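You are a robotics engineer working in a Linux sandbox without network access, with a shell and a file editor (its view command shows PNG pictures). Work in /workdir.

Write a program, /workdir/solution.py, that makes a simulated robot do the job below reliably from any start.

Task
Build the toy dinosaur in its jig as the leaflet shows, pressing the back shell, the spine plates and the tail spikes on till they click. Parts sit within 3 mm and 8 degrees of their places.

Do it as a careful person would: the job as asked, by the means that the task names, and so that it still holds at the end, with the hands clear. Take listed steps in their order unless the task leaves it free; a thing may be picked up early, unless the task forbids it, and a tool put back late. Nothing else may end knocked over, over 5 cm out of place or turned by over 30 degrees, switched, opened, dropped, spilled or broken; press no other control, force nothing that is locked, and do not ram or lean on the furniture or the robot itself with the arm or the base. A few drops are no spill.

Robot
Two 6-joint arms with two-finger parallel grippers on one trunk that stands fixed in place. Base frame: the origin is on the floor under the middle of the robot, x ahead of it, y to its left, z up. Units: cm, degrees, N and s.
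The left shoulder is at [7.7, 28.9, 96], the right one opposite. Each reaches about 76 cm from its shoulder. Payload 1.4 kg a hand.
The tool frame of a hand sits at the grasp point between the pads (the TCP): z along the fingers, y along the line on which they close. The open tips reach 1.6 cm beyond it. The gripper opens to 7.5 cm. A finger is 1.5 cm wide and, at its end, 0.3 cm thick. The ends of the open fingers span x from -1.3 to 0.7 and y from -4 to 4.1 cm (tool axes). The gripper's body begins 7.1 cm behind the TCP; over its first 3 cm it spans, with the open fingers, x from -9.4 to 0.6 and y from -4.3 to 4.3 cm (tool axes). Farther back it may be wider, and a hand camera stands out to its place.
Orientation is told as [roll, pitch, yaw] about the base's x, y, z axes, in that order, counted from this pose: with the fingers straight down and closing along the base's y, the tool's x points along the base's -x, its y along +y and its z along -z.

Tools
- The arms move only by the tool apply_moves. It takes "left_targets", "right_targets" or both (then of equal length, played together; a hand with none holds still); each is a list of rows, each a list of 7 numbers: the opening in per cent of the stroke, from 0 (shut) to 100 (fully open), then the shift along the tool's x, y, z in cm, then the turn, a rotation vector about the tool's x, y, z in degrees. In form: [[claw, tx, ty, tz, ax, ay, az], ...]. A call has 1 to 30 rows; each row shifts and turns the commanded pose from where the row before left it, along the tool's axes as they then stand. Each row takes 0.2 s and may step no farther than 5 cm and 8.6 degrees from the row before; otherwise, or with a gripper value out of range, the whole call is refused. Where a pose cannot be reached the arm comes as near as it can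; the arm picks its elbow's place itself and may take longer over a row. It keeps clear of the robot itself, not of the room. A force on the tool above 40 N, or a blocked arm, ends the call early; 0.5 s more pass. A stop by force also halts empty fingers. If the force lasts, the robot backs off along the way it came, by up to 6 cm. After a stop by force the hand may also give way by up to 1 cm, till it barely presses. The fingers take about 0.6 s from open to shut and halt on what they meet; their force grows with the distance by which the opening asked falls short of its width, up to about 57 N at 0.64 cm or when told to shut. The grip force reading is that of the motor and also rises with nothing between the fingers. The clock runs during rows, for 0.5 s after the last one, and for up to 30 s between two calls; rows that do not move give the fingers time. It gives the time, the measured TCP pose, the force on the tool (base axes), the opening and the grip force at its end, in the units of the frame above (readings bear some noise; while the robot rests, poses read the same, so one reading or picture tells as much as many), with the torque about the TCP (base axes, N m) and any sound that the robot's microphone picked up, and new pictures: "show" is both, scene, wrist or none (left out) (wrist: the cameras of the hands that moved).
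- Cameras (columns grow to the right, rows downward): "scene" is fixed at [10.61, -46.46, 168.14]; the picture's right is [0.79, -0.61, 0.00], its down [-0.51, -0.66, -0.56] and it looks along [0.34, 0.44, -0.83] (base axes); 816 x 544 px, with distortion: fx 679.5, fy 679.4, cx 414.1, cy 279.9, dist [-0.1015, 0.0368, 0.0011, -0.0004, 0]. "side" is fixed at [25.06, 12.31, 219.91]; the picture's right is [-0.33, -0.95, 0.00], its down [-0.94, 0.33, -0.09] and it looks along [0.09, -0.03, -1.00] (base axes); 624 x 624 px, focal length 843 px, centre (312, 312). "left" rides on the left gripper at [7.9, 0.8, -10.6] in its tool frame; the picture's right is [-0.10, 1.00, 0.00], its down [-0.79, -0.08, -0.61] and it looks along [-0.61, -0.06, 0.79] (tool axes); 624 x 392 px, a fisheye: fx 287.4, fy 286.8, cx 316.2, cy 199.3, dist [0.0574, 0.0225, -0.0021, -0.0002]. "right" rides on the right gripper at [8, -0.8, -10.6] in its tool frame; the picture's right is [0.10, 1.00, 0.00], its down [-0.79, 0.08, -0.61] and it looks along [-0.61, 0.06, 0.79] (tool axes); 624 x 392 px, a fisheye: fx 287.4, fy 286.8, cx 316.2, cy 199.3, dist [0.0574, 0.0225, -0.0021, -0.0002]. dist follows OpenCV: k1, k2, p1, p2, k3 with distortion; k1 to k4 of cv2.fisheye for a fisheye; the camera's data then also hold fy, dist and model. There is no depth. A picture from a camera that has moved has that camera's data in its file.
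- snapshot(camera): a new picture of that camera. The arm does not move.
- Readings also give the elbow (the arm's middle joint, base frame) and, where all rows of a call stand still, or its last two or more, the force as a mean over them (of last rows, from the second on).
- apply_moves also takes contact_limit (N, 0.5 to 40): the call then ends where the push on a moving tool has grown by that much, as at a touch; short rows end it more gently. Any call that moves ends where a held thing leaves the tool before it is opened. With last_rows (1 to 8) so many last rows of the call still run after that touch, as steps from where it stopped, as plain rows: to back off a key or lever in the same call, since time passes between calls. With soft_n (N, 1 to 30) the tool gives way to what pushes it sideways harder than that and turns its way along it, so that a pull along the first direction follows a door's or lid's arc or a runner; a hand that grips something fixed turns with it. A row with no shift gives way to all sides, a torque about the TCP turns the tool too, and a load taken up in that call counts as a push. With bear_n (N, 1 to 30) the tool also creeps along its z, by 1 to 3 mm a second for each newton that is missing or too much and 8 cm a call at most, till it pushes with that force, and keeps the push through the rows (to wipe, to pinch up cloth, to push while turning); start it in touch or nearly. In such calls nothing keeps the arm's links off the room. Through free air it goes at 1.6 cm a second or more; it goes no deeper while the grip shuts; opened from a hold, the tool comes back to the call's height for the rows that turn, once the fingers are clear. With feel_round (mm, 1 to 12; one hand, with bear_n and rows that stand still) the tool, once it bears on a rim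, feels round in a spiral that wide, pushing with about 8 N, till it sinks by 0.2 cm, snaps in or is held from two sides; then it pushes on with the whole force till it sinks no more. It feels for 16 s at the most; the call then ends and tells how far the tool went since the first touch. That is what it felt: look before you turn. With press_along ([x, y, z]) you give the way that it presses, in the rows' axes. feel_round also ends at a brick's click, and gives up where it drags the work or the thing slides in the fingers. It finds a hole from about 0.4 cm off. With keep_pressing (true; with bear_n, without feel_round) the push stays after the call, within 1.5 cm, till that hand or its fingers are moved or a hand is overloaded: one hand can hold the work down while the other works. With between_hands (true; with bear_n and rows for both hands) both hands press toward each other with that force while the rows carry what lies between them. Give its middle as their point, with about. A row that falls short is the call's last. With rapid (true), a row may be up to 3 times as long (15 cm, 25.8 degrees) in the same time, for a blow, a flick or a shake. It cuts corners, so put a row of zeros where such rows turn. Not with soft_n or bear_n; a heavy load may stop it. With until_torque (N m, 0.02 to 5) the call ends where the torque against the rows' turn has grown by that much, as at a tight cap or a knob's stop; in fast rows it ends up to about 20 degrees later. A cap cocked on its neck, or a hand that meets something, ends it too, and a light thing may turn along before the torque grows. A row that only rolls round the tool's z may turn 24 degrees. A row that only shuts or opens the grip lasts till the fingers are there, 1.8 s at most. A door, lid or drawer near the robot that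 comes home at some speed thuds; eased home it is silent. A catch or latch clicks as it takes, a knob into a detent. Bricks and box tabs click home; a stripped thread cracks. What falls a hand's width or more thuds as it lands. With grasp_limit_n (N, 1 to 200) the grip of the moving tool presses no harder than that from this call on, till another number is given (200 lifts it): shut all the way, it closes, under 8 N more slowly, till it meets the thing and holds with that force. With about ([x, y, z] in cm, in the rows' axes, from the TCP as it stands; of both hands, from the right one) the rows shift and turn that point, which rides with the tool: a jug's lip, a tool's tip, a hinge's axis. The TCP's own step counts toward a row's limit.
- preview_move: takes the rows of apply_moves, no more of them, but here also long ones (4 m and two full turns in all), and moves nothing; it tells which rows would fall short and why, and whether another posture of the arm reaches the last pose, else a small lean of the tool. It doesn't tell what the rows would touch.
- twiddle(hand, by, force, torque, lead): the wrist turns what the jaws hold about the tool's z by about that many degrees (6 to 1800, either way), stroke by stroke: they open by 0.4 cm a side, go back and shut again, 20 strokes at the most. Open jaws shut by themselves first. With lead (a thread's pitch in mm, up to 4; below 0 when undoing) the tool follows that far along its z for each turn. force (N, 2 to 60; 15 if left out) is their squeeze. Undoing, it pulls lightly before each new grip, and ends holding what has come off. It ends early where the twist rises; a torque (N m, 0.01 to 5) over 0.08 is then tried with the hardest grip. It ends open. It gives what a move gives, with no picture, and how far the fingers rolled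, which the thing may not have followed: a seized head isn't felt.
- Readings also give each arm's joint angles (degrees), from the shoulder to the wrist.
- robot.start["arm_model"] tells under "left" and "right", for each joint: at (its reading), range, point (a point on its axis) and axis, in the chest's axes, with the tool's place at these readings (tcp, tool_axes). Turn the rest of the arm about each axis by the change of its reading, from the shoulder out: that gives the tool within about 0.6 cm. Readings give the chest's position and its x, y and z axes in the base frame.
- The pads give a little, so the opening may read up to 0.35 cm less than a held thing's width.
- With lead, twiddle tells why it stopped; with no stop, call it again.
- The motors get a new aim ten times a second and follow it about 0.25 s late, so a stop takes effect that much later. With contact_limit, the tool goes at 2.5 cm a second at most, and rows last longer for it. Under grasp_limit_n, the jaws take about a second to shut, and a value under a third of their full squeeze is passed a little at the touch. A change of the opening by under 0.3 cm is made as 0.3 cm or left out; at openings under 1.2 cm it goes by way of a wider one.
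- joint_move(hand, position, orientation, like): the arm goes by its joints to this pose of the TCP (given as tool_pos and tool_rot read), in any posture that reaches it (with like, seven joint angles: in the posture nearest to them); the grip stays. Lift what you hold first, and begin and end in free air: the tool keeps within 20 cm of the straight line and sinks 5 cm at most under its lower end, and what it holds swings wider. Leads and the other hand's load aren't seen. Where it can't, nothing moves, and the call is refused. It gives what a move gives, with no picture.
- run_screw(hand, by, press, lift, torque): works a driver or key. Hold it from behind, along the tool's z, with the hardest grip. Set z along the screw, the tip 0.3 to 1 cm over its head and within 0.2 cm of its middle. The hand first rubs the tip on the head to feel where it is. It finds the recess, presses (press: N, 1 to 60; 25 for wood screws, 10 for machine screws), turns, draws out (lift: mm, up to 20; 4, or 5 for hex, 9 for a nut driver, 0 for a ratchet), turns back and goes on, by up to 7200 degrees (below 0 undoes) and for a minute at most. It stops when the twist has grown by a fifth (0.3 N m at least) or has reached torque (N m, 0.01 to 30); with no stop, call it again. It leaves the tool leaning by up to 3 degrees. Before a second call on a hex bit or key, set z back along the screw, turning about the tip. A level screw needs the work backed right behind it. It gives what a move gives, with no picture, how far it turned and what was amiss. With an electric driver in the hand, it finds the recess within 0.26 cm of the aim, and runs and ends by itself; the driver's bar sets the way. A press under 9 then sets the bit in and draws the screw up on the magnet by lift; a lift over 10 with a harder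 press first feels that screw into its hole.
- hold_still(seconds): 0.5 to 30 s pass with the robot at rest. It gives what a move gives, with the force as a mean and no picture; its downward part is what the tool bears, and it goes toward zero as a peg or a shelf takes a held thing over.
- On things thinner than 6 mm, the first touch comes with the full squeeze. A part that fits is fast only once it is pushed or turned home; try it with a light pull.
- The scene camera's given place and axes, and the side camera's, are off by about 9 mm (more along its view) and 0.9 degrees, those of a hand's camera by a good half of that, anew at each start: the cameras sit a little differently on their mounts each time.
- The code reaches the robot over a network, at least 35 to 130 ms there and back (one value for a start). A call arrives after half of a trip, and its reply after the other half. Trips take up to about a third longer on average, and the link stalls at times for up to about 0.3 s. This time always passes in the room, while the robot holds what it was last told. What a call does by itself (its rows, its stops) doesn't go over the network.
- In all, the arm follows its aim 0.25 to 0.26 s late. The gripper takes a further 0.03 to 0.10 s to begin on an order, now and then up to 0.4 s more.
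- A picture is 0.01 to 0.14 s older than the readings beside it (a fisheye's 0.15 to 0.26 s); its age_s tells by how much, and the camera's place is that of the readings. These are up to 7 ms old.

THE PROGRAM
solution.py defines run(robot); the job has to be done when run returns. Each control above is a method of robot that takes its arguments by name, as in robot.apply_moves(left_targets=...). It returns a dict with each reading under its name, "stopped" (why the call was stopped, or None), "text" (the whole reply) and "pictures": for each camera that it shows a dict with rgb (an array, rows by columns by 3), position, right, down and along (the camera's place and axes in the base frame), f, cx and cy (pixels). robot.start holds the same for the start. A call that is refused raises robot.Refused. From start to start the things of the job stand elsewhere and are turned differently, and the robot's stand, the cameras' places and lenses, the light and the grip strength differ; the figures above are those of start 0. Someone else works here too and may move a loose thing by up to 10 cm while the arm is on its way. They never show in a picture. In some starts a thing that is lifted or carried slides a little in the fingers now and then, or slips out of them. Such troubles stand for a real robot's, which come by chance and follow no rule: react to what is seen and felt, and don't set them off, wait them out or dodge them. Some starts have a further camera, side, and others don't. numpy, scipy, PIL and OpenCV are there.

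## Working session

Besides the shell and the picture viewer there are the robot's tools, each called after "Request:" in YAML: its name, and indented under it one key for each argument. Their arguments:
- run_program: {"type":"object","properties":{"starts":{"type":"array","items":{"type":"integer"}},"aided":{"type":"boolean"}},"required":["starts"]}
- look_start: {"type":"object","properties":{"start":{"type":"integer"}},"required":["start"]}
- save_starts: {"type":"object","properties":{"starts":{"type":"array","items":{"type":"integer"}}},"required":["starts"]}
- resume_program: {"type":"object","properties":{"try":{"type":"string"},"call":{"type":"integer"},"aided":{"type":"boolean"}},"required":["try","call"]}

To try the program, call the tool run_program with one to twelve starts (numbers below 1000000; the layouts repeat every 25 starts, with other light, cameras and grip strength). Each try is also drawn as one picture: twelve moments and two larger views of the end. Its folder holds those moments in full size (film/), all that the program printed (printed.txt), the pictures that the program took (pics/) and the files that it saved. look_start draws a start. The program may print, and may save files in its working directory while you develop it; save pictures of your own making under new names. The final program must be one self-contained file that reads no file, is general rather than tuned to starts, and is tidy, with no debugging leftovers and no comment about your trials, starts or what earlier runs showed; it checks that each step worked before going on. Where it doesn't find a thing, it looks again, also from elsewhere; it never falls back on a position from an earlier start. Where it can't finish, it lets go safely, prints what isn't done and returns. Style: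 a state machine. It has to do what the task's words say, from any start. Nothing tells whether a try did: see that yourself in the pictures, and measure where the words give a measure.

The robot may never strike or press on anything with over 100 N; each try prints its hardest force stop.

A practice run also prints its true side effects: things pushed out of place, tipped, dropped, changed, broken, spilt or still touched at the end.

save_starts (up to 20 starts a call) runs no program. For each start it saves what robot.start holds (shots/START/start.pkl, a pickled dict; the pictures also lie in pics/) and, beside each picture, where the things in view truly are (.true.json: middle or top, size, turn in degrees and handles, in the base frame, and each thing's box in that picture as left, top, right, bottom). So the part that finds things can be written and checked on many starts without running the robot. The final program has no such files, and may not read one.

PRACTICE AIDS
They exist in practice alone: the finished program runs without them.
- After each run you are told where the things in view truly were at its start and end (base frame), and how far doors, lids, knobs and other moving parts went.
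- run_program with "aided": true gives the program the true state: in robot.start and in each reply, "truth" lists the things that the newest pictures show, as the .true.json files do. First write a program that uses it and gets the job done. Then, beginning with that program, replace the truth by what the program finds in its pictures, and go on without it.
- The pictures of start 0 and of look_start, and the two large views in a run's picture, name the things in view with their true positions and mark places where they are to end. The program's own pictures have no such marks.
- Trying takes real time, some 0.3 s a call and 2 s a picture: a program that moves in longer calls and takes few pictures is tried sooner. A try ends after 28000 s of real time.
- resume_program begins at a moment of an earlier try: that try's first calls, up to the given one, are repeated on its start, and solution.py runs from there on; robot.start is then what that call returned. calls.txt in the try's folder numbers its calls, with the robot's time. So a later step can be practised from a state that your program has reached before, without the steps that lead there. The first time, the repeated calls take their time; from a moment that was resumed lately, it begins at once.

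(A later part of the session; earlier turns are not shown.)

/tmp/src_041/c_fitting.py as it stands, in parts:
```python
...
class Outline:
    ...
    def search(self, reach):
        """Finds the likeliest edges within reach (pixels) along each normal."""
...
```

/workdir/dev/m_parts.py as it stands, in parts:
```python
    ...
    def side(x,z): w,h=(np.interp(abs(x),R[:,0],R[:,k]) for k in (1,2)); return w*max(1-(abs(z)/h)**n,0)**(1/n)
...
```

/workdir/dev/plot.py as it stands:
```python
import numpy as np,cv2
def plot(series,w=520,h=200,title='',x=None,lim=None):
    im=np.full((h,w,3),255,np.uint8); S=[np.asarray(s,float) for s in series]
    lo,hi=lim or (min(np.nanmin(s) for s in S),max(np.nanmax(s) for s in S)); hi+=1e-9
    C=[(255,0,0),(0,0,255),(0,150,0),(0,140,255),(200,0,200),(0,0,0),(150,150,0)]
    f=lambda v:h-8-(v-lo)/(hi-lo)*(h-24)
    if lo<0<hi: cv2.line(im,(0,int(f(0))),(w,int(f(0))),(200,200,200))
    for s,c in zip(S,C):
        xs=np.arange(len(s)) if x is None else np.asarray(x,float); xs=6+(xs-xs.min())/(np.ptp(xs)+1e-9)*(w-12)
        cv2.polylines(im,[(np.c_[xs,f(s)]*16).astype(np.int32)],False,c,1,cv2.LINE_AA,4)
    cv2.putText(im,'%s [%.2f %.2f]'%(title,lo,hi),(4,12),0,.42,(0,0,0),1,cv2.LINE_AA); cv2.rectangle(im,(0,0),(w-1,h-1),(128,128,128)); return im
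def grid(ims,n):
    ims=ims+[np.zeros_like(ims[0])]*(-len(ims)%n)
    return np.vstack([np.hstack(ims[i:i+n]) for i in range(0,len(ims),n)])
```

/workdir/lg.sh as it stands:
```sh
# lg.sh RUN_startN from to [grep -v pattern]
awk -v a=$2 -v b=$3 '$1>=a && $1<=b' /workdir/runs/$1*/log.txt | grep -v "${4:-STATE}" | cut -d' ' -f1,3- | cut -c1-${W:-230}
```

```bash
cd /workdir && cat > dev/t_roll.py <<'E'
import sys,re,glob
for run in sys.argv[1:]:
  for d in sorted(glob.glob('/workdir/runs/%s_start*'%run)):
    dest=None
    for line in open(d+'/log.txt'):
        m=re.search(r'PLAN (.*?) (left|right) cost .* to (.*?) \[.*\] .*?\[\[(.*)\]\]',line)
        if m: dest,side,gr=m.group(3),m.group(2),m.group(4); gr=re.findall(r'-?\d+\.\d+',gr)
        m=re.search(r'REPLAN cost .* to (.*?) \[',line)
        if m: dest=m.group(1)
        if ' enter ' in line and dest and ('on the head' in dest or 'on the tail' in dest):
            print(d[-2:],side[0],dest.split()[0][0]+dest.split()[-1][0],'F' if abs(float(gr[1]))>.9 else 'E',re.sub(r'\|.*?\]',']',re.sub(r'\(\d+\)','',line.strip().replace('   enter',''))) [:150])
E
python3 dev/t_roll.py 041 | head -90
```

```text
60 r sh F 1088 1224s 12,7,42 3,-10,-2 > [-0.4 0.4 1.0] -49 b10 b10 [-0.4 0.4 1.0] 4.3
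60 r mt F 1151 1290s 1,-2,6 -0,-1,2 > [0.6 -0.1 0.2] -49 b2 b2 [0.6 -0.1 0.2] 4.0
60 r st F 1225 1388s 12,4,5 4,2,2 > [0.4 0.7 1.1] -47 b11 b11 [0.4 0.7 1.1] 5.4
61 l sh F 1118 1256s 7,0,4 -12,2,-3 > [0.4 -0.2 1.0] -50 b10 b10 [0.4 -0.2 1.0] 6.7
61 r mt F 1178 1322s 7,7,9 -3,-4,-2 > [0.1 -0.5 0.4] -47 b4 b4 [0.1 -0.5 0.4] 6.0
61 r st F 1245 1393s -4,5,7 1,8,3 > [-0.6 1.1 0.5] -49 b5 b5 [-0.6 1.1 0.5] 4.5
62 r mt F 1238 1394s -4,-6,5 -5,-6,3 > [0.5 0.1 -0.3] -2 b-3 b-3 [0.5 0.1 -0.3] 1.9
62 l sh F 1298 1463s -3,-2,7 5,-3,4 > [4.1 -0.8 6.7] -36 b66 f5,6,-4 f6,7,-5 f6,8,-6 f12,7,-8 b-41 [9.7 -1.5 -4.1] 2.0
62 l sh F 1451 1641s 4,-2,6 -23,0,-2 > [2.3 0.4 1.7] -42 b17 b17 [2.3 0.4 1.7] 3.6
62 l sh F 1475 1666s -4,9,21 -7,8,1 > [3.7 1.3 -0.4] -41 b-4 b-4 [3.7 1.3 -0.4] 5.9
62 l sh F 1506 1706s 2,4,5 0,6,-5 > [3.7 0.1 0.8] -55 b8 b8 [3.7 0.1 0.8] 3.9
62 l sh F 1530 1729s 3,-1,18 -1,-1,-2 > [4.1 1.1 -1.3] 0 b-13 b-13 [4.1 1.1 -1.3] 1.7
62 l sh F 1557 1756s -0,-2,6 -1,-4,-8 > [1.7 0.7 -1.4] 0 b-14 b-14 [1.7 0.7 -1.4] 1.9
63 r sh F 1202 1472s -3,-4,7 -3,-3,6 > [-0.3 0.1 7.8] -49 b77 f4,-2,2 f7,-3,3 f14,-0,2 f15,1,4 b79 [-0.6 -1.1 7.9] 3.6
63 r sh F 1241 1508s 7,3,7 -10,-10,-14 > [-1.0 0.5 5.5] -42 b54 f2,-2,-0 f5,-2,-1 f8,2,0 f9,2,0 b55 [-1.5 -0.0 5.5] 4.6
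63 r sh F 1301 1575s -12,-14,8 -13,-10,2 > [-0.4 -1.6 1.4] -42 b14 b14 [-0.4 -1.6 1.4] 3.9
63 r mt F 1362 1644s 9,2,6 -1,0,-5 > [0.4 0.7 0.8] -55 b8 b8 [0.4 0.7 0.8] 5.5
63 r st F 1920 2324s 1,-4,8 -11,-4,1 > [-0.2 -0.6 1.5] -36 b15 b15 [-0.2 -0.6 1.5] 4.7
64 l sh F 1046 1142s -11,-6,4 -3,2,1 > [1.2 0.4 1.2] -42 b12 b12 [1.2 0.4 1.2] 4.7
64 r mt F 1106 1207s -9,9,31 -18,-1,-1 > [-0.7 0.6 0.1] -50 b1 b1 [-0.7 0.6 0.1] 5.5
64 r st F 1166 1280s -11,-14,18 5,1,-3 > [0.8 0.9 1.4] -47 b14 b14 [0.8 0.9 1.4] 3.3
65 l st E 1353 1482s 1,-4,7 -1,2,2 > [0.5 -1.2 2.3] -46 b13 b13 [0.3 -1.6 1.3] 3.6
66 l sh F 1398 1622s 1,-6,5 2,-4,7 > [0.2 -0.0 7.9] -51 b76 f2,-2,-2 f4,-4,-3 f4,-2,-2 f21,-0,1 b74 [-0.0 -1.9 7.4] 3.4
66 l sh F 1424 1650s 8,2,8 -8,0,-5 > [-0.6 1.4 1.8] -48 b18 b18 [-0.6 1.4 1.8] 2.9
66 r mt F 1495 1730s 2,5,10 1,-0,-0 > [1.1 0.9 6.7] -39 b57 f1,2,2 f3,1,2 f5,1,1 f16,6,6 b-1 [-1.5 2.3 -0.1] 3.9
66 r st F 1559 1796s -1,-3,12 -13,3,-3 > [-0.8 0.5 1.2] -44 b12 b12 [-0.8 0.5 1.2] 3.8
67 r mt E 1428 1582s -8,-9,2 > [0.6 -0.3 7.4] -79 b63 f1,-2,-1 f5,-4,2 f3,-6,-1 f7,-9,0 b67 [-5.1 -5.8 6.7] 2.3
67 r mt E 1454 1608s 12,7,22 3,3,-3 > [-1.0 1.0 -0.3] -16 b-3 b-3 [-1.0 1.0 -0.3] 3.0
67 r mt E 1534 1720s 109,18,178 > [10.5 1.8 25.0] -55 HIGH
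67 r mt E 1572 1756s -0,2,17 -1,2,19 > [-1.6 0.3 9.1] -58 b80 f4,-4,0 f4,-3,0 f9,-5,1 f26,0,4 b85 [-0.6 -0.4 8.5] 5.4
67 r mt E 1615 1804s -24,2,7 9,10,10 > [0.3 1.1 8.2] -48 b77 f-1,-2,-1 f-3,-3,-3 f6,1,-1 f11,-1,1 b77 [2.0 2.0 7.7] 4.8
67 r mt E 1633 1822s 84,24,181 > [7.5 3.6 25.3] -98 HIGH
67 r mt E 1665 1853s -3,-2,8 0,1,-1 > [-0.6 -0.8 6.1] -40 b50 f-3,0,-1 f-3,-1,-2 f2,-3,-1 f9,-11,-1 b50 [-1.0 -2.1 5.0] 4.3
67 r mt E 1687 1883s 140,54,167 > [11.0 5.4 23.9] -119 HIGH
67 r mt E 1722 1916s 5,4,20 2,-0,1 > [1.6 0.1 6.9] -41 b61 f-0,-2,1 f5,-1,1 f4,-2,2 f12,-2,5 b65 [2.1 -0.2 6.5] 2.9
67 r mt E 1741 1936s 74,-2,178 > [6.5 2.0 25.0] -118 HIGH
67 r mt E 1774 1974s 2,3,16 -1,2,-1 > [-0.6 -2.0 5.7] -36 b54 f-1,-3,-6 f-0,-3,-5 f3,-6,-3 f0,-7,-3 b47 [-1.7 -2.3 4.7] 3.8
67 r mt E 1798 1998s 141,28,163 > [13.7 2.8 23.5] -63 HIGH
67 r mt E 1840 2037s 2,6,5 4,5,7 > [-1.1 0.5 7.9] -46 b73 f8,-3,3 f6,-5,-1 f14,-4,-2 f18,-5,3 b73 [0.3 -0.0 7.3] 3.2
67 r mt E 1876 2079s 7,8,24 10,9,26 > [0.4 0.9 9.8] -50 b86 f2,-2,-2 f6,1,2 f16,-1,5 f17,-1,3 b89 [1.6 1.3 8.9] 3.7
67 r mt E 1914 2115s 1,7,12 2,-10,14 > [-0.7 0.3 8.6] -46 b73 f-1,1,-0 f8,1,-1 f9,-2,-2 f16,-3,-8 b65 [0.5 1.6 6.5] 3.3
67 r mt E 2309 2886s -4,18,190 > [-0.8 1.8 26.2] -150 HIGH
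67 r mt E 2325 2902s 5,37,196 > [-1.0 3.8 26.8] -115 HIGH
67 r mt E 2346 2931s 13,-12,189 > [0.7 -1.2 26.1] -130 HIGH
67 r mt E 2390 2986s 1,2,4 -0,3,3 > [-0.4 0.3 7.4] -37 b63 f3,-2,8 f5,-10,13 f8,-17,22 f23,-12,57 b105 [0.5 -0.1 10.5] 5.3
67 r mt E 2421 3016s 3,-1,4 3,1,2 > [-1.1 0.6 7.4] -43 b63 f3,-2,6 f4,-7,16 f-3,-1,35 f21,-23,106 b138 [-0.4 -1.8 13.8] 6.3
68 l sh F 1017 1051s 6,0,9 -8,1,3 > [0.1 0.2 1.2] -54 b12 b12 [0.1 0.2 1.2] 7.2
68 r mt F 1088 1125s 1,1,8 2,0,2 > [0.6 0.9 0.7] -49 b7 b7 [0.6 0.9 0.7] 5.5
68 r st F 1156 1212s -7,-1,9 -10,-7,-3 > [0.8 0.9 1.7] -52 b17 b17 [0.8 0.9 1.7] 5.4
69 l sh F 1101 1296s 10,-2,17 -13,-3,-0 > [0.1 0.1 1.5] -50 b15 b15 [0.1 0.1 1.5] 6.1
69 r mt F 1164 1363s 9,0,9 5,-2,2 > [0.6 -0.7 1.2] -36 b12 b12 [0.6 -0.7 1.2] 3.9
69 r st F 1226 1431s 7,3,10 -6,-7,-6 > [-0.5 -0.7 0.6] -36 b6 b6 [-0.5 -0.7 0.6] 3.7
70 l sh F 1129 1239s -8,-3,5 -10,-1,1 > [1.1 -0.7 0.3] -49 b3 b3 [1.1 -0.7 0.3] 6.0
70 r mt F 1191 1304s 6,4,7 -5,-9,-14 > [0.3 -0.3 1.1] -46 b11 b11 [0.3 -0.3 1.1] 4.8
70 r st F 1249 1368s -1,2,9 3,7,2 > [0.3 0.8 0.8] -46 b8 b8 [0.3 0.8 0.8] 4.8
71 r mt E 1529 1841s -5,-1,22 -4,-4,1 > [-0.6 -0.8 -0.1] -2 b-1 b-1 [-0.6 -0.8 -0.1] 1.7
71 l sh E 1663 2058s 1,4,10 -2,1,-2 > [1.5 -0.8 0.9] -36 b9 b9 [1.5 -0.8 0.9] 3.3
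71 r mt F 1775 2172s -5,-0,11 -10,-2,-14 > [0.8 0.4 1.2] -41 b12 b12 [0.8 0.4 1.2] 2.6
71 r st F 1944 2354s -8,-6,7 -9,-1,-4 > [0.6 1.0 0.9] -51 b9 b9 [0.6 1.0 0.9] 3.5
```

```bash
cd /workdir && cat src/e_arm.py | sed -n 1,266p
```

```text
# ---------------------------------------------------------------- arms

JOINT_STIFFNESS = np.radians([8000, 8000, 8000, 1000, 1000, 1000])  # N cm per degree
JOINT_FRICTION = np.array([0.18, 0.78, 0.5, 0.35, 0.3, 0.25])  # degrees by which a joint trails
RELUCTANCE = np.array([0.3, 0.15, 0.2, 0.03, 0.03, 0.03])  # of each joint, to take part in a fine correction
FIX_WEIGHTS = np.array([1, 1, 0.5, 0, 0, 0.2])
GEAR_PLAY = 0.15
STROKE = 7.5
ROW_SHIFT, ROW_TURN, ROW_SWING = 3.5, 8.0, 9.0
BALL_RADII = np.array([5, 6, 5, 4.7, 4.7, 5, 4.6, 4.2, 8, 4.5, 2])
LINK_BALLS = slice(0, 8)


class Calibration:
    """Where the tool truly is at given joint readings: a Kalman filter on the arm's flaws.

    Each joint has an offset, a passing drift, a flex under gravity and gear play.
    The arm's base and the tool each have a small twist besides.
    """

    DRIFT = np.array([0.1, 0.1, 0.12, 0.2, 0.15, 0.15])

    def __init__(self, chain, base):
        self.chain, self.base, self.tip = chain, base, np.eye(4)
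        self.flaws = np.array([np.zeros(6), np.zeros(6), [0, 0.02, 0.015, 0.05, 0.05, 0],
                               [-GEAR_PLAY, 0, 0, 0, -0.07, -0.05]])
        self.covariance = np.diag(np.r_[0.8, 0.8, 0.8, 3, 3, 3, self.DRIFT, 0, 0.01, 0.01, 0.02, 0.02, 0,
                                        0.04, 0, 0, 0, 0.04, 0.04, 2.5, 2.5, 1.2, 0.4, 0.8, 1.5,
                                        0.15, 0.15, 0.15, 0.4, 0.4, 0.4] ** 2)
        self.angles, self.play = chain.home, np.zeros(6)

    def _terms(self, angles):
        tool, points, axes = self.chain.joints(angles)
        masses = np.repeat((tool[..., :3, 3] - 9 * tool[..., :3, 2])[..., None, :], 6, -2)
        masses[..., 1, :] = (masses[..., 1, :] + points[..., 2, :]) / 2
        load = (axes * np.cross(masses - points, -Z)).sum(-1)
        return np.stack(np.broadcast_arrays(1.0, 1.0, load, self.play), -2)

    def _bend(self, angles):
        return (self.flaws * self._terms(angles)).sum(-2)

    def tool(self, angles):
        return self.base @ self.chain.forward(angles + self._bend(angles)) @ self.tip

    def balls(self, angles):
        """The centres of balls, of BALL_RADII, that cover the arm's links and its hand."""
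        tool, points, _ = self.chain.joints(angles + self._bend(angles))
        shoulder, elbow, wrist, motor = np.moveaxis(points[..., 1:5, :], -2, 0)
        hand = np.moveaxis(carry(tool, [(-4.4, 0, -16.6), (-4.4, 0, -7), (0, 0, -1), (8, 0, -10.6)]), -2, 0)
        centres = [(shoulder + elbow) / 2, *np.linspace(elbow, wrist, 5), hand[0] + 6.5 * unit(motor - hand[0]), *hand]
        return carry(self.base, np.stack(centres, -2))

    def solve(self, goal, near=None):
        """Joint readings that put the tool at a pose in the world, and by how much they miss it."""
        bent, miss = self.chain.solve(inverse(self.base) @ goal @ inverse(self.tip), near, self.chain.usable)
        return bent - self._bend(bent - self._bend(bent)), miss

    def advance(self, angles):
        """Takes in a new reading."""
        moved, self.angles = angles - self.angles, angles
        self.play = np.clip(self.play + moved / GEAR_PLAY, -1, 1)
        keep = np.ones(len(self.covariance))
        keep[6:12] = np.exp(-np.abs(moved) / 10 - 0.02)
        self.flaws[1] *= keep[6:12]
        self.covariance *= np.outer(keep, keep)
        self.covariance[6:12, 6:12] += np.diag(self.DRIFT ** 2 * (1 - keep[6:12] ** 2))

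    def _sensitivity(self):
        tool, shoulder = self.tool(self.angles), carry(self.base, self.chain.points[0])
        jacobian = np.kron(np.eye(2), self.base[:3, :3]) @ self.chain.jacobian(self.angles + self._bend(self.angles))[1]
        base = np.eye(6)
        base[:3, 3:] = np.radians(np.cross(np.eye(3), tool[:3, 3] - shoulder)).T
        return np.hstack([*(jacobian * term for term in self._terms(self.angles)), base,
                          np.kron(np.eye(2), tool[:3, :3])])

    def doubt(self):
        """The covariance of the tool's pose."""
        sensitivity = self._sensitivity()
        return sensitivity @ self.covariance @ sensitivity.T

    def learn(self, tool, covariance):
        """Takes in the tool's pose as fitted to a picture, with doubt() as its prior."""
        doubt = self.doubt()
        gain = self.covariance @ self._sensitivity().T @ np.linalg.inv(doubt)
        self.covariance -= gain @ (doubt - covariance) @ gain.T
        for _ in range(3):
            step = gain @ twist_between(self.tool(self.angles), tool)
            self.flaws += step[:24].reshape(4, 6)
            self.base = twisted(self.base, step[24:30], carry(self.base, self.chain.points[0]))
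            self.tip = self.tip @ pose(step[30:33], rotation(step[33:]))


def camera_pose(picture):
    left, _, right = np.linalg.svd(np.array([picture["right"], picture["down"], picture["along"]]).T)
    return pose(picture["position"], left @ right)


class Arm:
    """Moves one hand by its joints and keeps track of where it is and what it holds."""

    def __init__(self, robot, side, base):
        self.robot, self.side = robot, side
        self.chain = Chain(robot.start, side)
        self.calibration = Calibration(self.chain, base)
        self.mount = inverse(read_pose(robot.start, side)) @ camera_pose(robot.start["pictures"][side])
        self.balance = np.zeros(2)
        self.opening = STROKE
        self.held = self.grasp = self.partner = None
        self.sag, self.drag = np.zeros(6), np.zeros(6)
        self.sounds = []
        self.read(robot.start)
        self.command = self.angles

    @property
    def angles(self):
        return self.calibration.angles

    @property
    def pose(self):
        """The tool's pose in the world, as last seen and carried on by the readings."""
        return self.calibration.tool(self.angles)

    @property
    def beam(self):
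        return Body(BEAM, self.calibration.base)

    @property
    def snapped(self):
        return self.sounds[-1:] == ["snap"]

    def read(self, reply):
        self.reply, self.width = reply, reply[self.side + "_width"]
        self.sounds += re.findall("snap|pop", str(reply.get("heard")))
        rough = np.array(reply[self.side + "_joint angles"])[MOTORS]
        self.calibration.advance(self.chain.solve(read_pose(reply, self.side), rough)[0])
        if self.held is not None:
            self.held.pose = self.pose @ self.grasp

    def solve(self, goal):
        return self.calibration.solve(goal, self.angles)[0]

    def follow(self, postures, **options):
        """Commands the joints through these postures. Returns whether they got to the last."""
        rows, reached = [], []
        for posture in np.clip(postures, *self.chain.usable):
            start = reached[-1] if reached else self.command
            count = 1
            while True:
                between = np.linspace(start, posture, count + 1)
                frames = self.chain.forward(between)
                steps = [inverse(a) @ b for a, b in zip(frames, frames[1:])]
                steps = np.array([np.r_[step[:3, 3], rotation_vector(step[:3, :3])] for step in steps])
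                excess = (np.linalg.norm(steps.reshape(-1, 2, 3), axis=2) / [ROW_SHIFT, ROW_TURN]).max()
                excess = max(excess, np.abs(posture - start).max() / count / ROW_SWING)
                if excess <= 1:
                    break
                count = int(count * excess) + 1
            rows += [[100 * self.opening / STROKE, *step] for step in steps.round(5).tolist()]
            reached += list(between[1:])
        for first in range(0, len(rows), 30):
            self.read(self.robot.apply_moves(**{self.side + "_targets": rows[first:first + 30]},
                                             **{"show": "none", **options}))
            self.command = reached[min(first + 30, len(rows)) - 1]
            if self.reply["stopped"] or "out of reach" in self.reply["text"]:
                self.command = self.angles + (0 if self.reply["stopped"] else self.sag)
                return False
        return True

    def resync(self):
        """In free air, makes the robot's commanded pose the one that is reckoned with here."""
        frame = self.chain.forward(self.command)
        rot = frame @ DOWN
        turns = np.degrees([np.arctan2(rot[2, 1], rot[2, 2]), -np.arcsin(rot[2, 0]), np.arctan2(rot[1, 0], rot[0, 0])])
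        self.read(self.robot.joint_move(hand=self.side, position=frame[:3, 3].tolist(), orientation=turns.tolist(),
                                        like=np.insert(self.command, 2, 0).tolist()))

    def line(self, goal):
        """Postures along the straight line from the tool's pose to the goal."""
        twist = twist_between(self.pose, goal)
        count = int(max(length(twist[:3]) / 1.5, length(twist[3:]) / 6)) + 1
        return self.solve(np.array([blend(self.pose, goal, (k + 1) / count) for k in range(count)]))

    def go(self, postures, gain=0.5, **options):
        """Goes through the postures, commanding ahead by what the joints lose to friction and sag."""
        commands, last = [], self.angles
        for posture in postures:
            self.drag = np.clip(self.drag + (posture - last) / 0.3, -1, 1)
            commands.append(posture + self.sag + self.drag * JOINT_FRICTION)
            last = posture
        arrived = self.follow(commands, **options)
        if arrived:
            self.sag = np.clip(self.sag + gain * (last - self.angles), -4, 4)
        return arrived

    def step(self, goal, **options):
        """Goes straight to a pose in the world."""
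        return self.go(self.line(goal), **options)

    def jacobian(self, point):
        """The shift of a point of the tool, and its turn, per degree of each joint, in world axes."""
        tool, jacobian = self.chain.jacobian(self.angles)
        jacobian[:3] += np.radians(np.cross(jacobian[3:].T, tool[:3, :3] @ point)).T
        return np.kron(np.eye(2), self.calibration.base[:3, :3]) @ jacobian

    def fixing(self, twist, point):
        """The turns of the joints, mostly of the wrist's, that shift and yaw a point of the tool a little."""
        jacobian = self.jacobian(point)
        weighted = jacobian.T * FIX_WEIGHTS ** 2
        return np.linalg.solve(weighted @ jacobian + np.diag(RELUCTANCE ** 2), weighted @ twist)

    def creep(self, twist, fix, point):
        """Moves the command on by a small twist, and by a fix that is left to the wrist.

        Shoulder and elbow stick and slip whenever they reverse, so they are kept going one way.
        """
        step = np.linalg.solve(self.jacobian(point), twist) + self.fixing(fix, point)
        drag, self.drag = self.drag, np.clip(self.drag + step / 0.3, -1, 1)
        return self.follow([self.command + step + (self.drag - drag) * JOINT_FRICTION])

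    def pushing(self, force, point):
        """By how much the command must lead the joints to press with a force at a point of the tool."""
        return np.degrees(force @ self.jacobian(point)[:3]) / JOINT_STIFFNESS

    def give(self, postures):
        """For each posture, by how far the command must lead the tool for each newton that it presses down."""
        shifts = self.chain.jacobian(postures)[1][:, :3]
        return np.linalg.norm((shifts * (np.degrees(shifts[:, 2]) / JOINT_STIFFNESS)[:, None]).sum(2), axis=1)

    def swinging(self, shift, point):
        """The turns of the wrist's joints that shift a point of the tool sideways, whatever its height does."""
        jacobian = self.jacobian(point)[[0, 1, 5], 3:] * [[1], [1], [0.2]]
        turns = np.linalg.solve(jacobian.T @ jacobian + 1e-3 * np.eye(3), jacobian.T @ np.r_[shift[:2], 0])
        return np.r_[0, 0, 0, turns]

    def push(self, force, point, turns=0.0):
        """Pushes straight down with a point of the tool, from wherever it has got to, while joints turn."""
        self.drag = np.clip(self.drag + turns / 0.3, -1, 1)
        goal = self.angles + turns + self.sag + self.drag * JOINT_FRICTION + self.pushing(-Z * force, point)
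        return self.follow([(self.command + goal) / 2, goal])

    def grip(self, opening, **options):
        self.opening = float(np.clip(opening, 0, STROKE))
        return self.follow([self.command] * 2, **options)

    def view(self):
        """A new picture, from where the camera is believed to be."""
        self.follow([self.command], show="wrist")
        view = View(self.reply["pictures"][self.side], self.pose @ self.mount, self.balance)
        view.pivot = inverse(self.mount)[:3, 3]
        view.riders, view.screens = gripper(inverse(self.mount), self.width), [self.beam]
        view.prior = (view.pose, np.linalg.inv(self.calibration.doubt()))
        return view

    def calibrate_mount(self):
        """Finds where the camera sits on the hand, from the fingers at several openings."""
        weights = stiffness(0.5, 0.4)
        for opening in (STROKE, 5.0, 3.0, 1.5):
            self.grip(opening)
            view = self.view()
            view.pose, view.riders, view.screens = self.mount, [], []
            view.prior = (self.mount, weights)
            fingers = gripper(np.eye(4), self.width)
            fit([(view, finger) for finger in fingers[:2]], [view], fingers, (20, 10, 4, 3))
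            self.mount, weights = view.pose, np.linalg.inv(view.covariance)
```

```bash
cd /workdir/dev && cat zoom.py | head -50; cat ov.py | head -40; grep -n "NECK_SLOT\|TAIL_SLOTS\|BACK_SLOTS =\|CLUB_HOLES =" ../src/b1_models.py | tail -5; python3 bt.py 041_start62 1245 1320 all 2>&1 | grep -i "head\|belly" | head -30
```

```text
# zoom.py RUN offset x,y,z half n1 n2 ... : crops round a world point
from rep import *
from plot import grid
run,off=sys.argv[1],int(sys.argv[2]); P=np.array(list(map(float,sys.argv[3].split(',')))); half=float(sys.argv[4]); st,out=replies(run); ims=[]
for n in sys.argv[5:]:
    b=state(run,int(n)+3); arm,v=view_at(b,out,int(n)-off); c=v.project(P); h=half/length(P-v.eye)*290; s=180/h
    im=picture(out,int(n)-off)['rgb'][:,:,::-1]; im=(255*(im/255)**.75).astype(np.uint8)
    im=cv2.warpAffine(im,np.c_[np.eye(2)*s,180-c*s],(360,360),flags=cv2.INTER_CUBIC)
    d=unit(P-v.eye); cv2.putText(im,'%s el%.0f az%.0f d%.0f'%(n,-np.degrees(np.arcsin(d[2])),heading(d),length(P-v.eye)),(4,16),0,.55,(0,0,255),2); ims.append(im)
cv2.imwrite('/workdir/v/a.png',grid(ims,4))
# ov.py RUN offset n [n..] : overlay of believed outlines (before the fit); BOX=x0,y0,x1,y1 optional
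from rep import *
from plot import grid
run,off=sys.argv[1],int(sys.argv[2]); st,out=replies(run); ims=[]; box=tuple(map(int,os.environ.get('BOX','0,0,624,392').split(',')))
for n in map(int,sys.argv[3:]):
    b=state(run,n+int(os.environ.get('AHEAD',0))); arm,v=view_at(b,out,n-off); B=b.scene.bodies()
    if os.environ.get('FIT'): print(n,b.scene.locate(v,B))
    os_=[o for o in (Outline(v,x,B) for x in b.scene.bench+b.scene.parts if v.faces(x,80) or x in b.scene.bench) if len(o)]
    for o in os_: o.search(4); o.equations(1.5)
    im=draw(v,os_,700/(box[2]-box[0]),box); cv2.putText(im,str(n),(4,16),0,.6,(0,0,255),2); ims.append(im)
cv2.imwrite('/workdir/v/a.png',grid(ims,2))
157:                 [slot(*s) for s in TAIL_SLOTS] + [(circle(hole, 0.225), Z) for hole in CLUB_HOLES])
180:BACK_SLOTS = [(4.8, 3.12), (2.4, 3.52), (0, 3.62), (-2.4, 3.52), (-4.8, 3.12)]
181:NECK_SLOT = (1.71, 2.68)
182:TAIL_SLOTS = [(1.61, 2.6), (4.3, 2.14)]
183:CLUB_HOLES = [(x, y, 1.41) for y in (0.9, -0.9) for x in (8.11, 10.51)]
1247 PLAN small plate on the head -> small plate on the head [ [[0.0, 1.0, 0.0], [0.26, 0.0, -0.97], [-0.35, 0.0, 2.17]]
1251 l head (-0.4  0.9 -0.6 y 0 t3/0) 
1258 l head (-0.4  0.9 -0.6 y 0 t3/0) 
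1264 l head (-0.4  0.9 -0.6 y 0 t3/0) 
1267 l held (-0.7 -0.3  0.7 y 0 t3/0) head (-0.4  0.9 -0.6 y 0 t3/0) 
1271 l held (-1.0 -0.0 -0.5 y 0 t1/4) head (-0.6 -0.4 -0.6 y 1 t0/0) 
1280 l held (-0.4  0.4 -0.2 y 1 t0/3) head (-0.6 -0.4 -0.6 y 1 t1/0) 
1300 l held (-1.4 -0.6 -0.8 y 1 t2/5) head ( 2.4  1.6  0.4 y-1 t1/69) 
1300 l held (-1.4 -0.6 -0.8 y 1 t2/5) head ( 2.4  1.6  0.4 y-1 t1/69) seat [10.6 -0.9 -4.2|-0.2 -1.9 0.1] axes [-0.
1302 l held (-0.2 -0.3  0.7 y 1 t2/5) head ( 1.4  0.6  0.4 y-1 t1/68) 
1312 l head (-1.4  1.3  2.4 y 2 t16/90) 
1318 PLAN small plate on the head -> rack [0. 0. 0.]  [[0.0, - [[0.0, -1.0, 0.0], [0.13, 0.0, -0.99], [-0.03, 0.0, 2.11]]
```

```bash
cd /workdir/dev && python3 zoom.py 041_start62 0 0,8.56,7.2 3.0 1271 1280 1300 1302 && cp ../v/a.png ../v/b.png && python3 zoom.py 041_start63 0 0,8.56,7.2 3.0 $(grep "look#" ../runs/041_start63/log.txt | awk '$1>1170 && $1<1306{print $1}' | head -8) && python3 -c "
import cv2,numpy as np
a=cv2.imread('/workdir/v/b.png');b=cv2.imread('/workdir/v/a.png');cv2.imwrite('/workdir/v/a.png',np.vstack([a,b]))"
```

```text
(no output)
```

View /workdir/v/a.png

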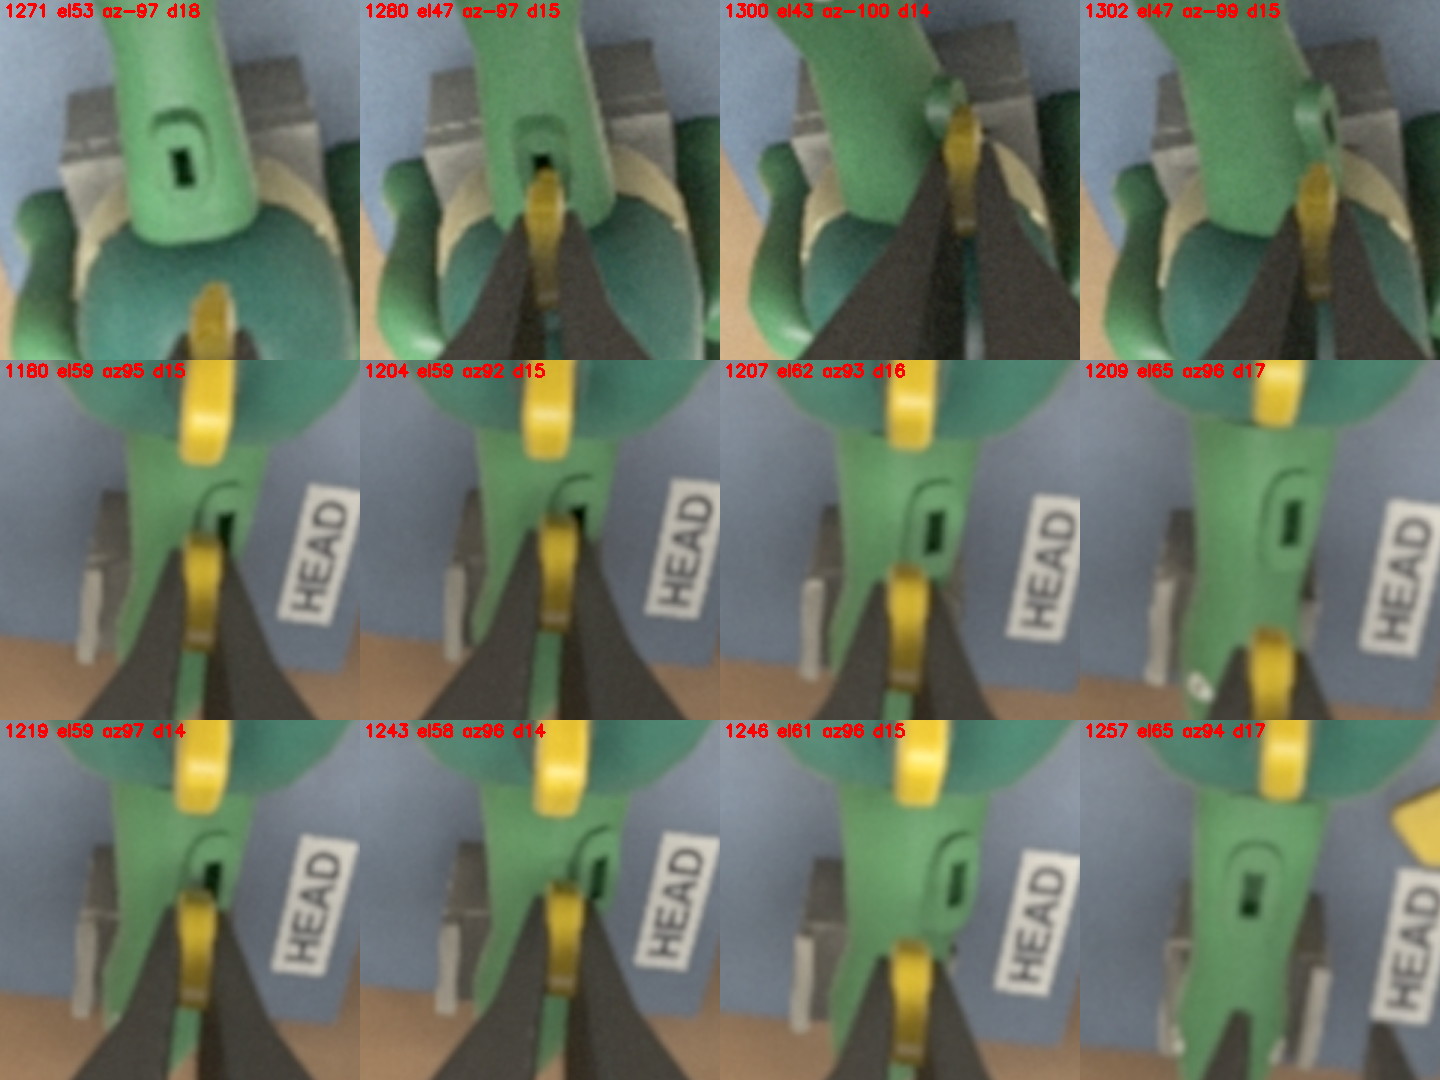

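```bash
cd /workdir && W=200 bash lg.sh 041_start63 1140 1310 | cut -c1-200; cd dev; python3 bt.py 041_start63 380 1310 all 2>&1 | grep -i "head" | awk 'NR%6==0' | sed 's/.*\(^[0-9]* \).*head/\1 head/' | cut -c1-110 | head -50
```

```text
1141  look#1141 0.70 [0.1 -0.1 -0.1|0.0 -0.0 0.0] | belly 0.59 [-0.1 0.1 -0.1|-0.1 -0.0 0.2]
1141 PLAN small plate on the head right cost 4.3 from [ 10.5 -25.8   1.8] to small plate on the head [-0. -0.  0.]  [[0.0, 1.0, 0.0], [0.0, 0.0, -1.0], [-0.1, 0.0, 2.03]]
1144  look#1144 0.75 [-0.2 0.9 -0.3|-0.1 0.1 0.1] | small plate 0.87 [-0.4 0.1 -0.1|0.4 0.7 0.2]
1152  look#1152 0.77 [0.0 0.2 0.3|-0.1 -0.0 -0.0] | small plate 0.86 [0.1 0.2 -0.0|0.7 0.2 -0.5]
1156   lower 4,-3,134 -2,-7,95 -16,-5,61 -4,-6,26 -13,-2,-4 -13,0,51 -13,-0,31 8,2,25 7,2,20 1,2,4
1156   at grasp [0.1 0.2 0.4|-0.3 -1.0 -0.1]
1158   width 0.42 of 0.5 force 55.2
1159  look#1159 0.77 [-0.0 0.2 -0.3|0.0 -0.0 -0.0] | small plate 0.85 [-0.0 -0.0 0.1|-0.1 0.1 -0.3]
1159   grasp [0.5 -0.2 -1.0|-0.9 -0.1 0.2] glimpse [-0.2 0.0 0.2|-0.0 -0.8 0.0]
1165  look#1165 0.73 [-1.3 1.2 0.2|0.0 0.1 0.1] | head 0.66 [1.0 0.5 0.0|-1.0 16.6 1.9] | belly 0.66 [0.1 0.0 -0.0|-0.5 -0.6 -0.3]
1165   held 0.74 [0.4 0.1 -0.7|-0.3 -1.0 0.1] w 0.42
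1180  look#1180 0.72 [0.1 -0.4 -0.3|-0.0 0.0 -0.1] | head 0.59 [0.1 -1.5 0.0|-0.9 7.6 -0.6] | belly 0.62 [0.4 0.2 0.0|0.2 -0.3 0.4]
1202   enter -3,-4,7 -3,-3,6 > [-0.3 0.1 7.8|-0.3 -0.9 -0.1] -49 b77 f4,-2,2(12) f7,-3,3(15) f14,-0,2(20) f15,1,4(26) b79 [-0.6 -1.1 7.9|-0.8 -1.2 -1.1] 3.6
1204  look#1204 0.72 [-0.7 0.4 -0.0|-0.0 0.0 0.1] | head 0.62 [1.6 1.1 -0.0|-0.3 -2.8 -0.8] | belly 0.64 [0.0 -0.3 -0.0|-0.0 0.2 -0.1]
1204   seat [-1.8 -1.8 8.0|-0.8 -1.2 -0.3] axes [ 0. -1. -0.]
1207  look#1207 0.73 [-0.1 -0.2 -0.4|-0.0 0.1 -0.0] | head 0.68 [0.1 -0.1 -0.0|0.5 -4.9 0.6] | belly 0.66 [-0.1 -0.1 -0.0|0.0 -0.0 -0.1]
1207   lifted? 0.68 0.62 [0.5 0.7 6.8|-6.4 -1.2 -0.9]
1209  look#1209 0.72 [-0.1 0.0 0.1|-0.0 -0.0 0.0] | head 0.64 [-0.2 0.6 0.0|0.8 0.4 0.5] | belly 0.64 [0.3 -0.3 -0.0|-0.3 -0.1 0.2]
1209   held 0.74 [0.3 0.1 -0.6|-0.2 -1.2 0.1] w 0.42
1219  look#1219 0.72 [-0.2 0.0 0.2|-0.0 0.0 0.0] | head 0.60 [0.2 1.0 0.0|-1.1 -5.0 -0.2] | belly 0.62 [-0.1 0.3 0.0|0.2 -0.0 -0.1]
1241   enter 7,3,7 -10,-10,-14 > [-1.0 0.5 5.5|0.5 0.6 0.2] -42 b54 f2,-2,-0(12) f5,-2,-1(16) f8,2,0(22) f9,2,0(32) b55 [-1.5 -0.0 5.5|0.5 0.6 0.2] 4.6
1243  look#1243 0.70 [-0.3 0.4 -0.0|-0.0 0.0 0.0] | head 0.48 [-0.7 -2.0 -0.0|2.4 12.9 0.1] | belly 0.60 [0.2 -0.4 0.0|-0.2 -0.1 0.1]
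1243   seat [-4.0 2.8 6.3|0.4 0.6 0.2] axes [ 0. -1. -0.]
1246  look#1246 0.71 [-0.2 -0.4 -0.4|-0.1 0.1 -0.0] | head 0.41 [0.2 0.9 -0.0|-1.0 0.4 -0.1] | belly 0.65 [-0.0 0.1 -0.0|0.2 0.1 0.1]
1246   lifted? 0.41 0.50 [-0.6 -0.9 11.9|-11.7 -9.3 0.0]
1246   CAME ALONG
1257  look#1257 0.79 [0.1 -0.2 0.2|-0.0 -0.0 0.0] | small plate 0.00 [0.0 0.0 0.0|0.0 0.0 0.0] | head 0.79 [3.7 -0.3 0.0|-0.4 -4.2 -2.5]
1257 MISHAP the small plate is not where it should be
1263 PLAN small plate on the head right cost 2.0 from [ 10.5 -40.8   1.8] to small plate on the head [0. 0. 0.]  [[0.0, -1.0, 0.0], [-0.5, 0.0, -0.87], [0.58, 0.0, 2.19]]
1266  look#1266 0.89 [0.0 -0.2 0.4|-0.0 -0.1 0.0] | small plate 0.87 [-0.2 -0.3 -0.0|-1.3 -0.8 -0.0]
1273  look#1273 0.89 [0.2 -0.2 0.6|0.1 -0.1 0.0] | small plate 0.83 [0.0 -0.2 -0.2|1.7 1.8 -0.0]
1276   lower -18,-8,147 1,1,98 -11,7,31 -18,10,6 -4,3,3 -7,8,60 13,-1,56 -4,1,6 -8,3,-8
1276   at grasp [-0.8 0.3 -0.8|-1.7 -2.1 -0.0]
1278   width 0.38 of 0.5 force 54.9
1279  look#1279 0.89 [-0.0 -0.0 -0.3|0.1 -0.1 -0.0] | small plate 0.73 [-0.3 -0.1 0.3|-0.4 -2.2 0.3]
1279   grasp [-0.7 -0.1 -1.2|-0.2 1.2 -0.3] glimpse [-0.3 0.0 0.3|-0.1 -0.4 0.0]
1284  look#1284 0.72 [0.1 -0.0 0.8|-0.1 0.0 -0.0] | head 0.65 [0.3 -0.4 0.0|-0.6 7.5 -1.1] | belly 0.55 [0.1 1.5 -0.1|0.9 -0.3 -0.4]
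1284   held 0.64 [-0.1 0.2 0.3|-0.1 -1.9 -0.2] w 0.38
1291  look#1291 0.77 [-0.3 0.5 -0.2|-0.1 0.0 0.0] | head 0.66 [-0.4 1.5 0.0|0.7 -0.9 0.8] | belly 0.63 [-0.5 -0.8 0.2|-0.6 0.5 0.2]
1301   enter -12,-14,8 -13,-10,2 > [-0.4 -1.6 1.4|0.2 0.3 -0.1] -42 b14 b14 [-0.4 -1.6 1.4|0.2 0.3 -0.1] 3.9
1303  look#1303 0.69 [-0.2 0.3 -0.0|-0.1 0.0 0.0] | head 0.57 [1.4 -1.5 -0.0|0.2 -3.0 3.0] | belly 0.59 [-0.2 -0.2 0.0|0.0 -0.0 -0.1]
1303   seat [-2.3 0.5 1.4|0.2 0.3 -3.1] axes [ 0.  1. -0.]
1306   ! apply_moves None snap 
1306   press 17 [-1.4 -1.9 -3.6|-0.4 0.1 0.0] [-0.8, 1.0, 18.0] ['snap']
1165  head ( 0.0  1.0 -0.6 y-1 t5/25) 
1219  head ( 0.7  3.0 -0.6 y-2 t10/25) 
1266  head (-0.1  1.6 -0.6 y-0 t1/1) 
1303  head ( 1.3  1.1 -0.6 y 3 t3/1) seat [-2.3 0.5 1.4|0.2 0.3 -3.1] axes [ 0. 1.
```

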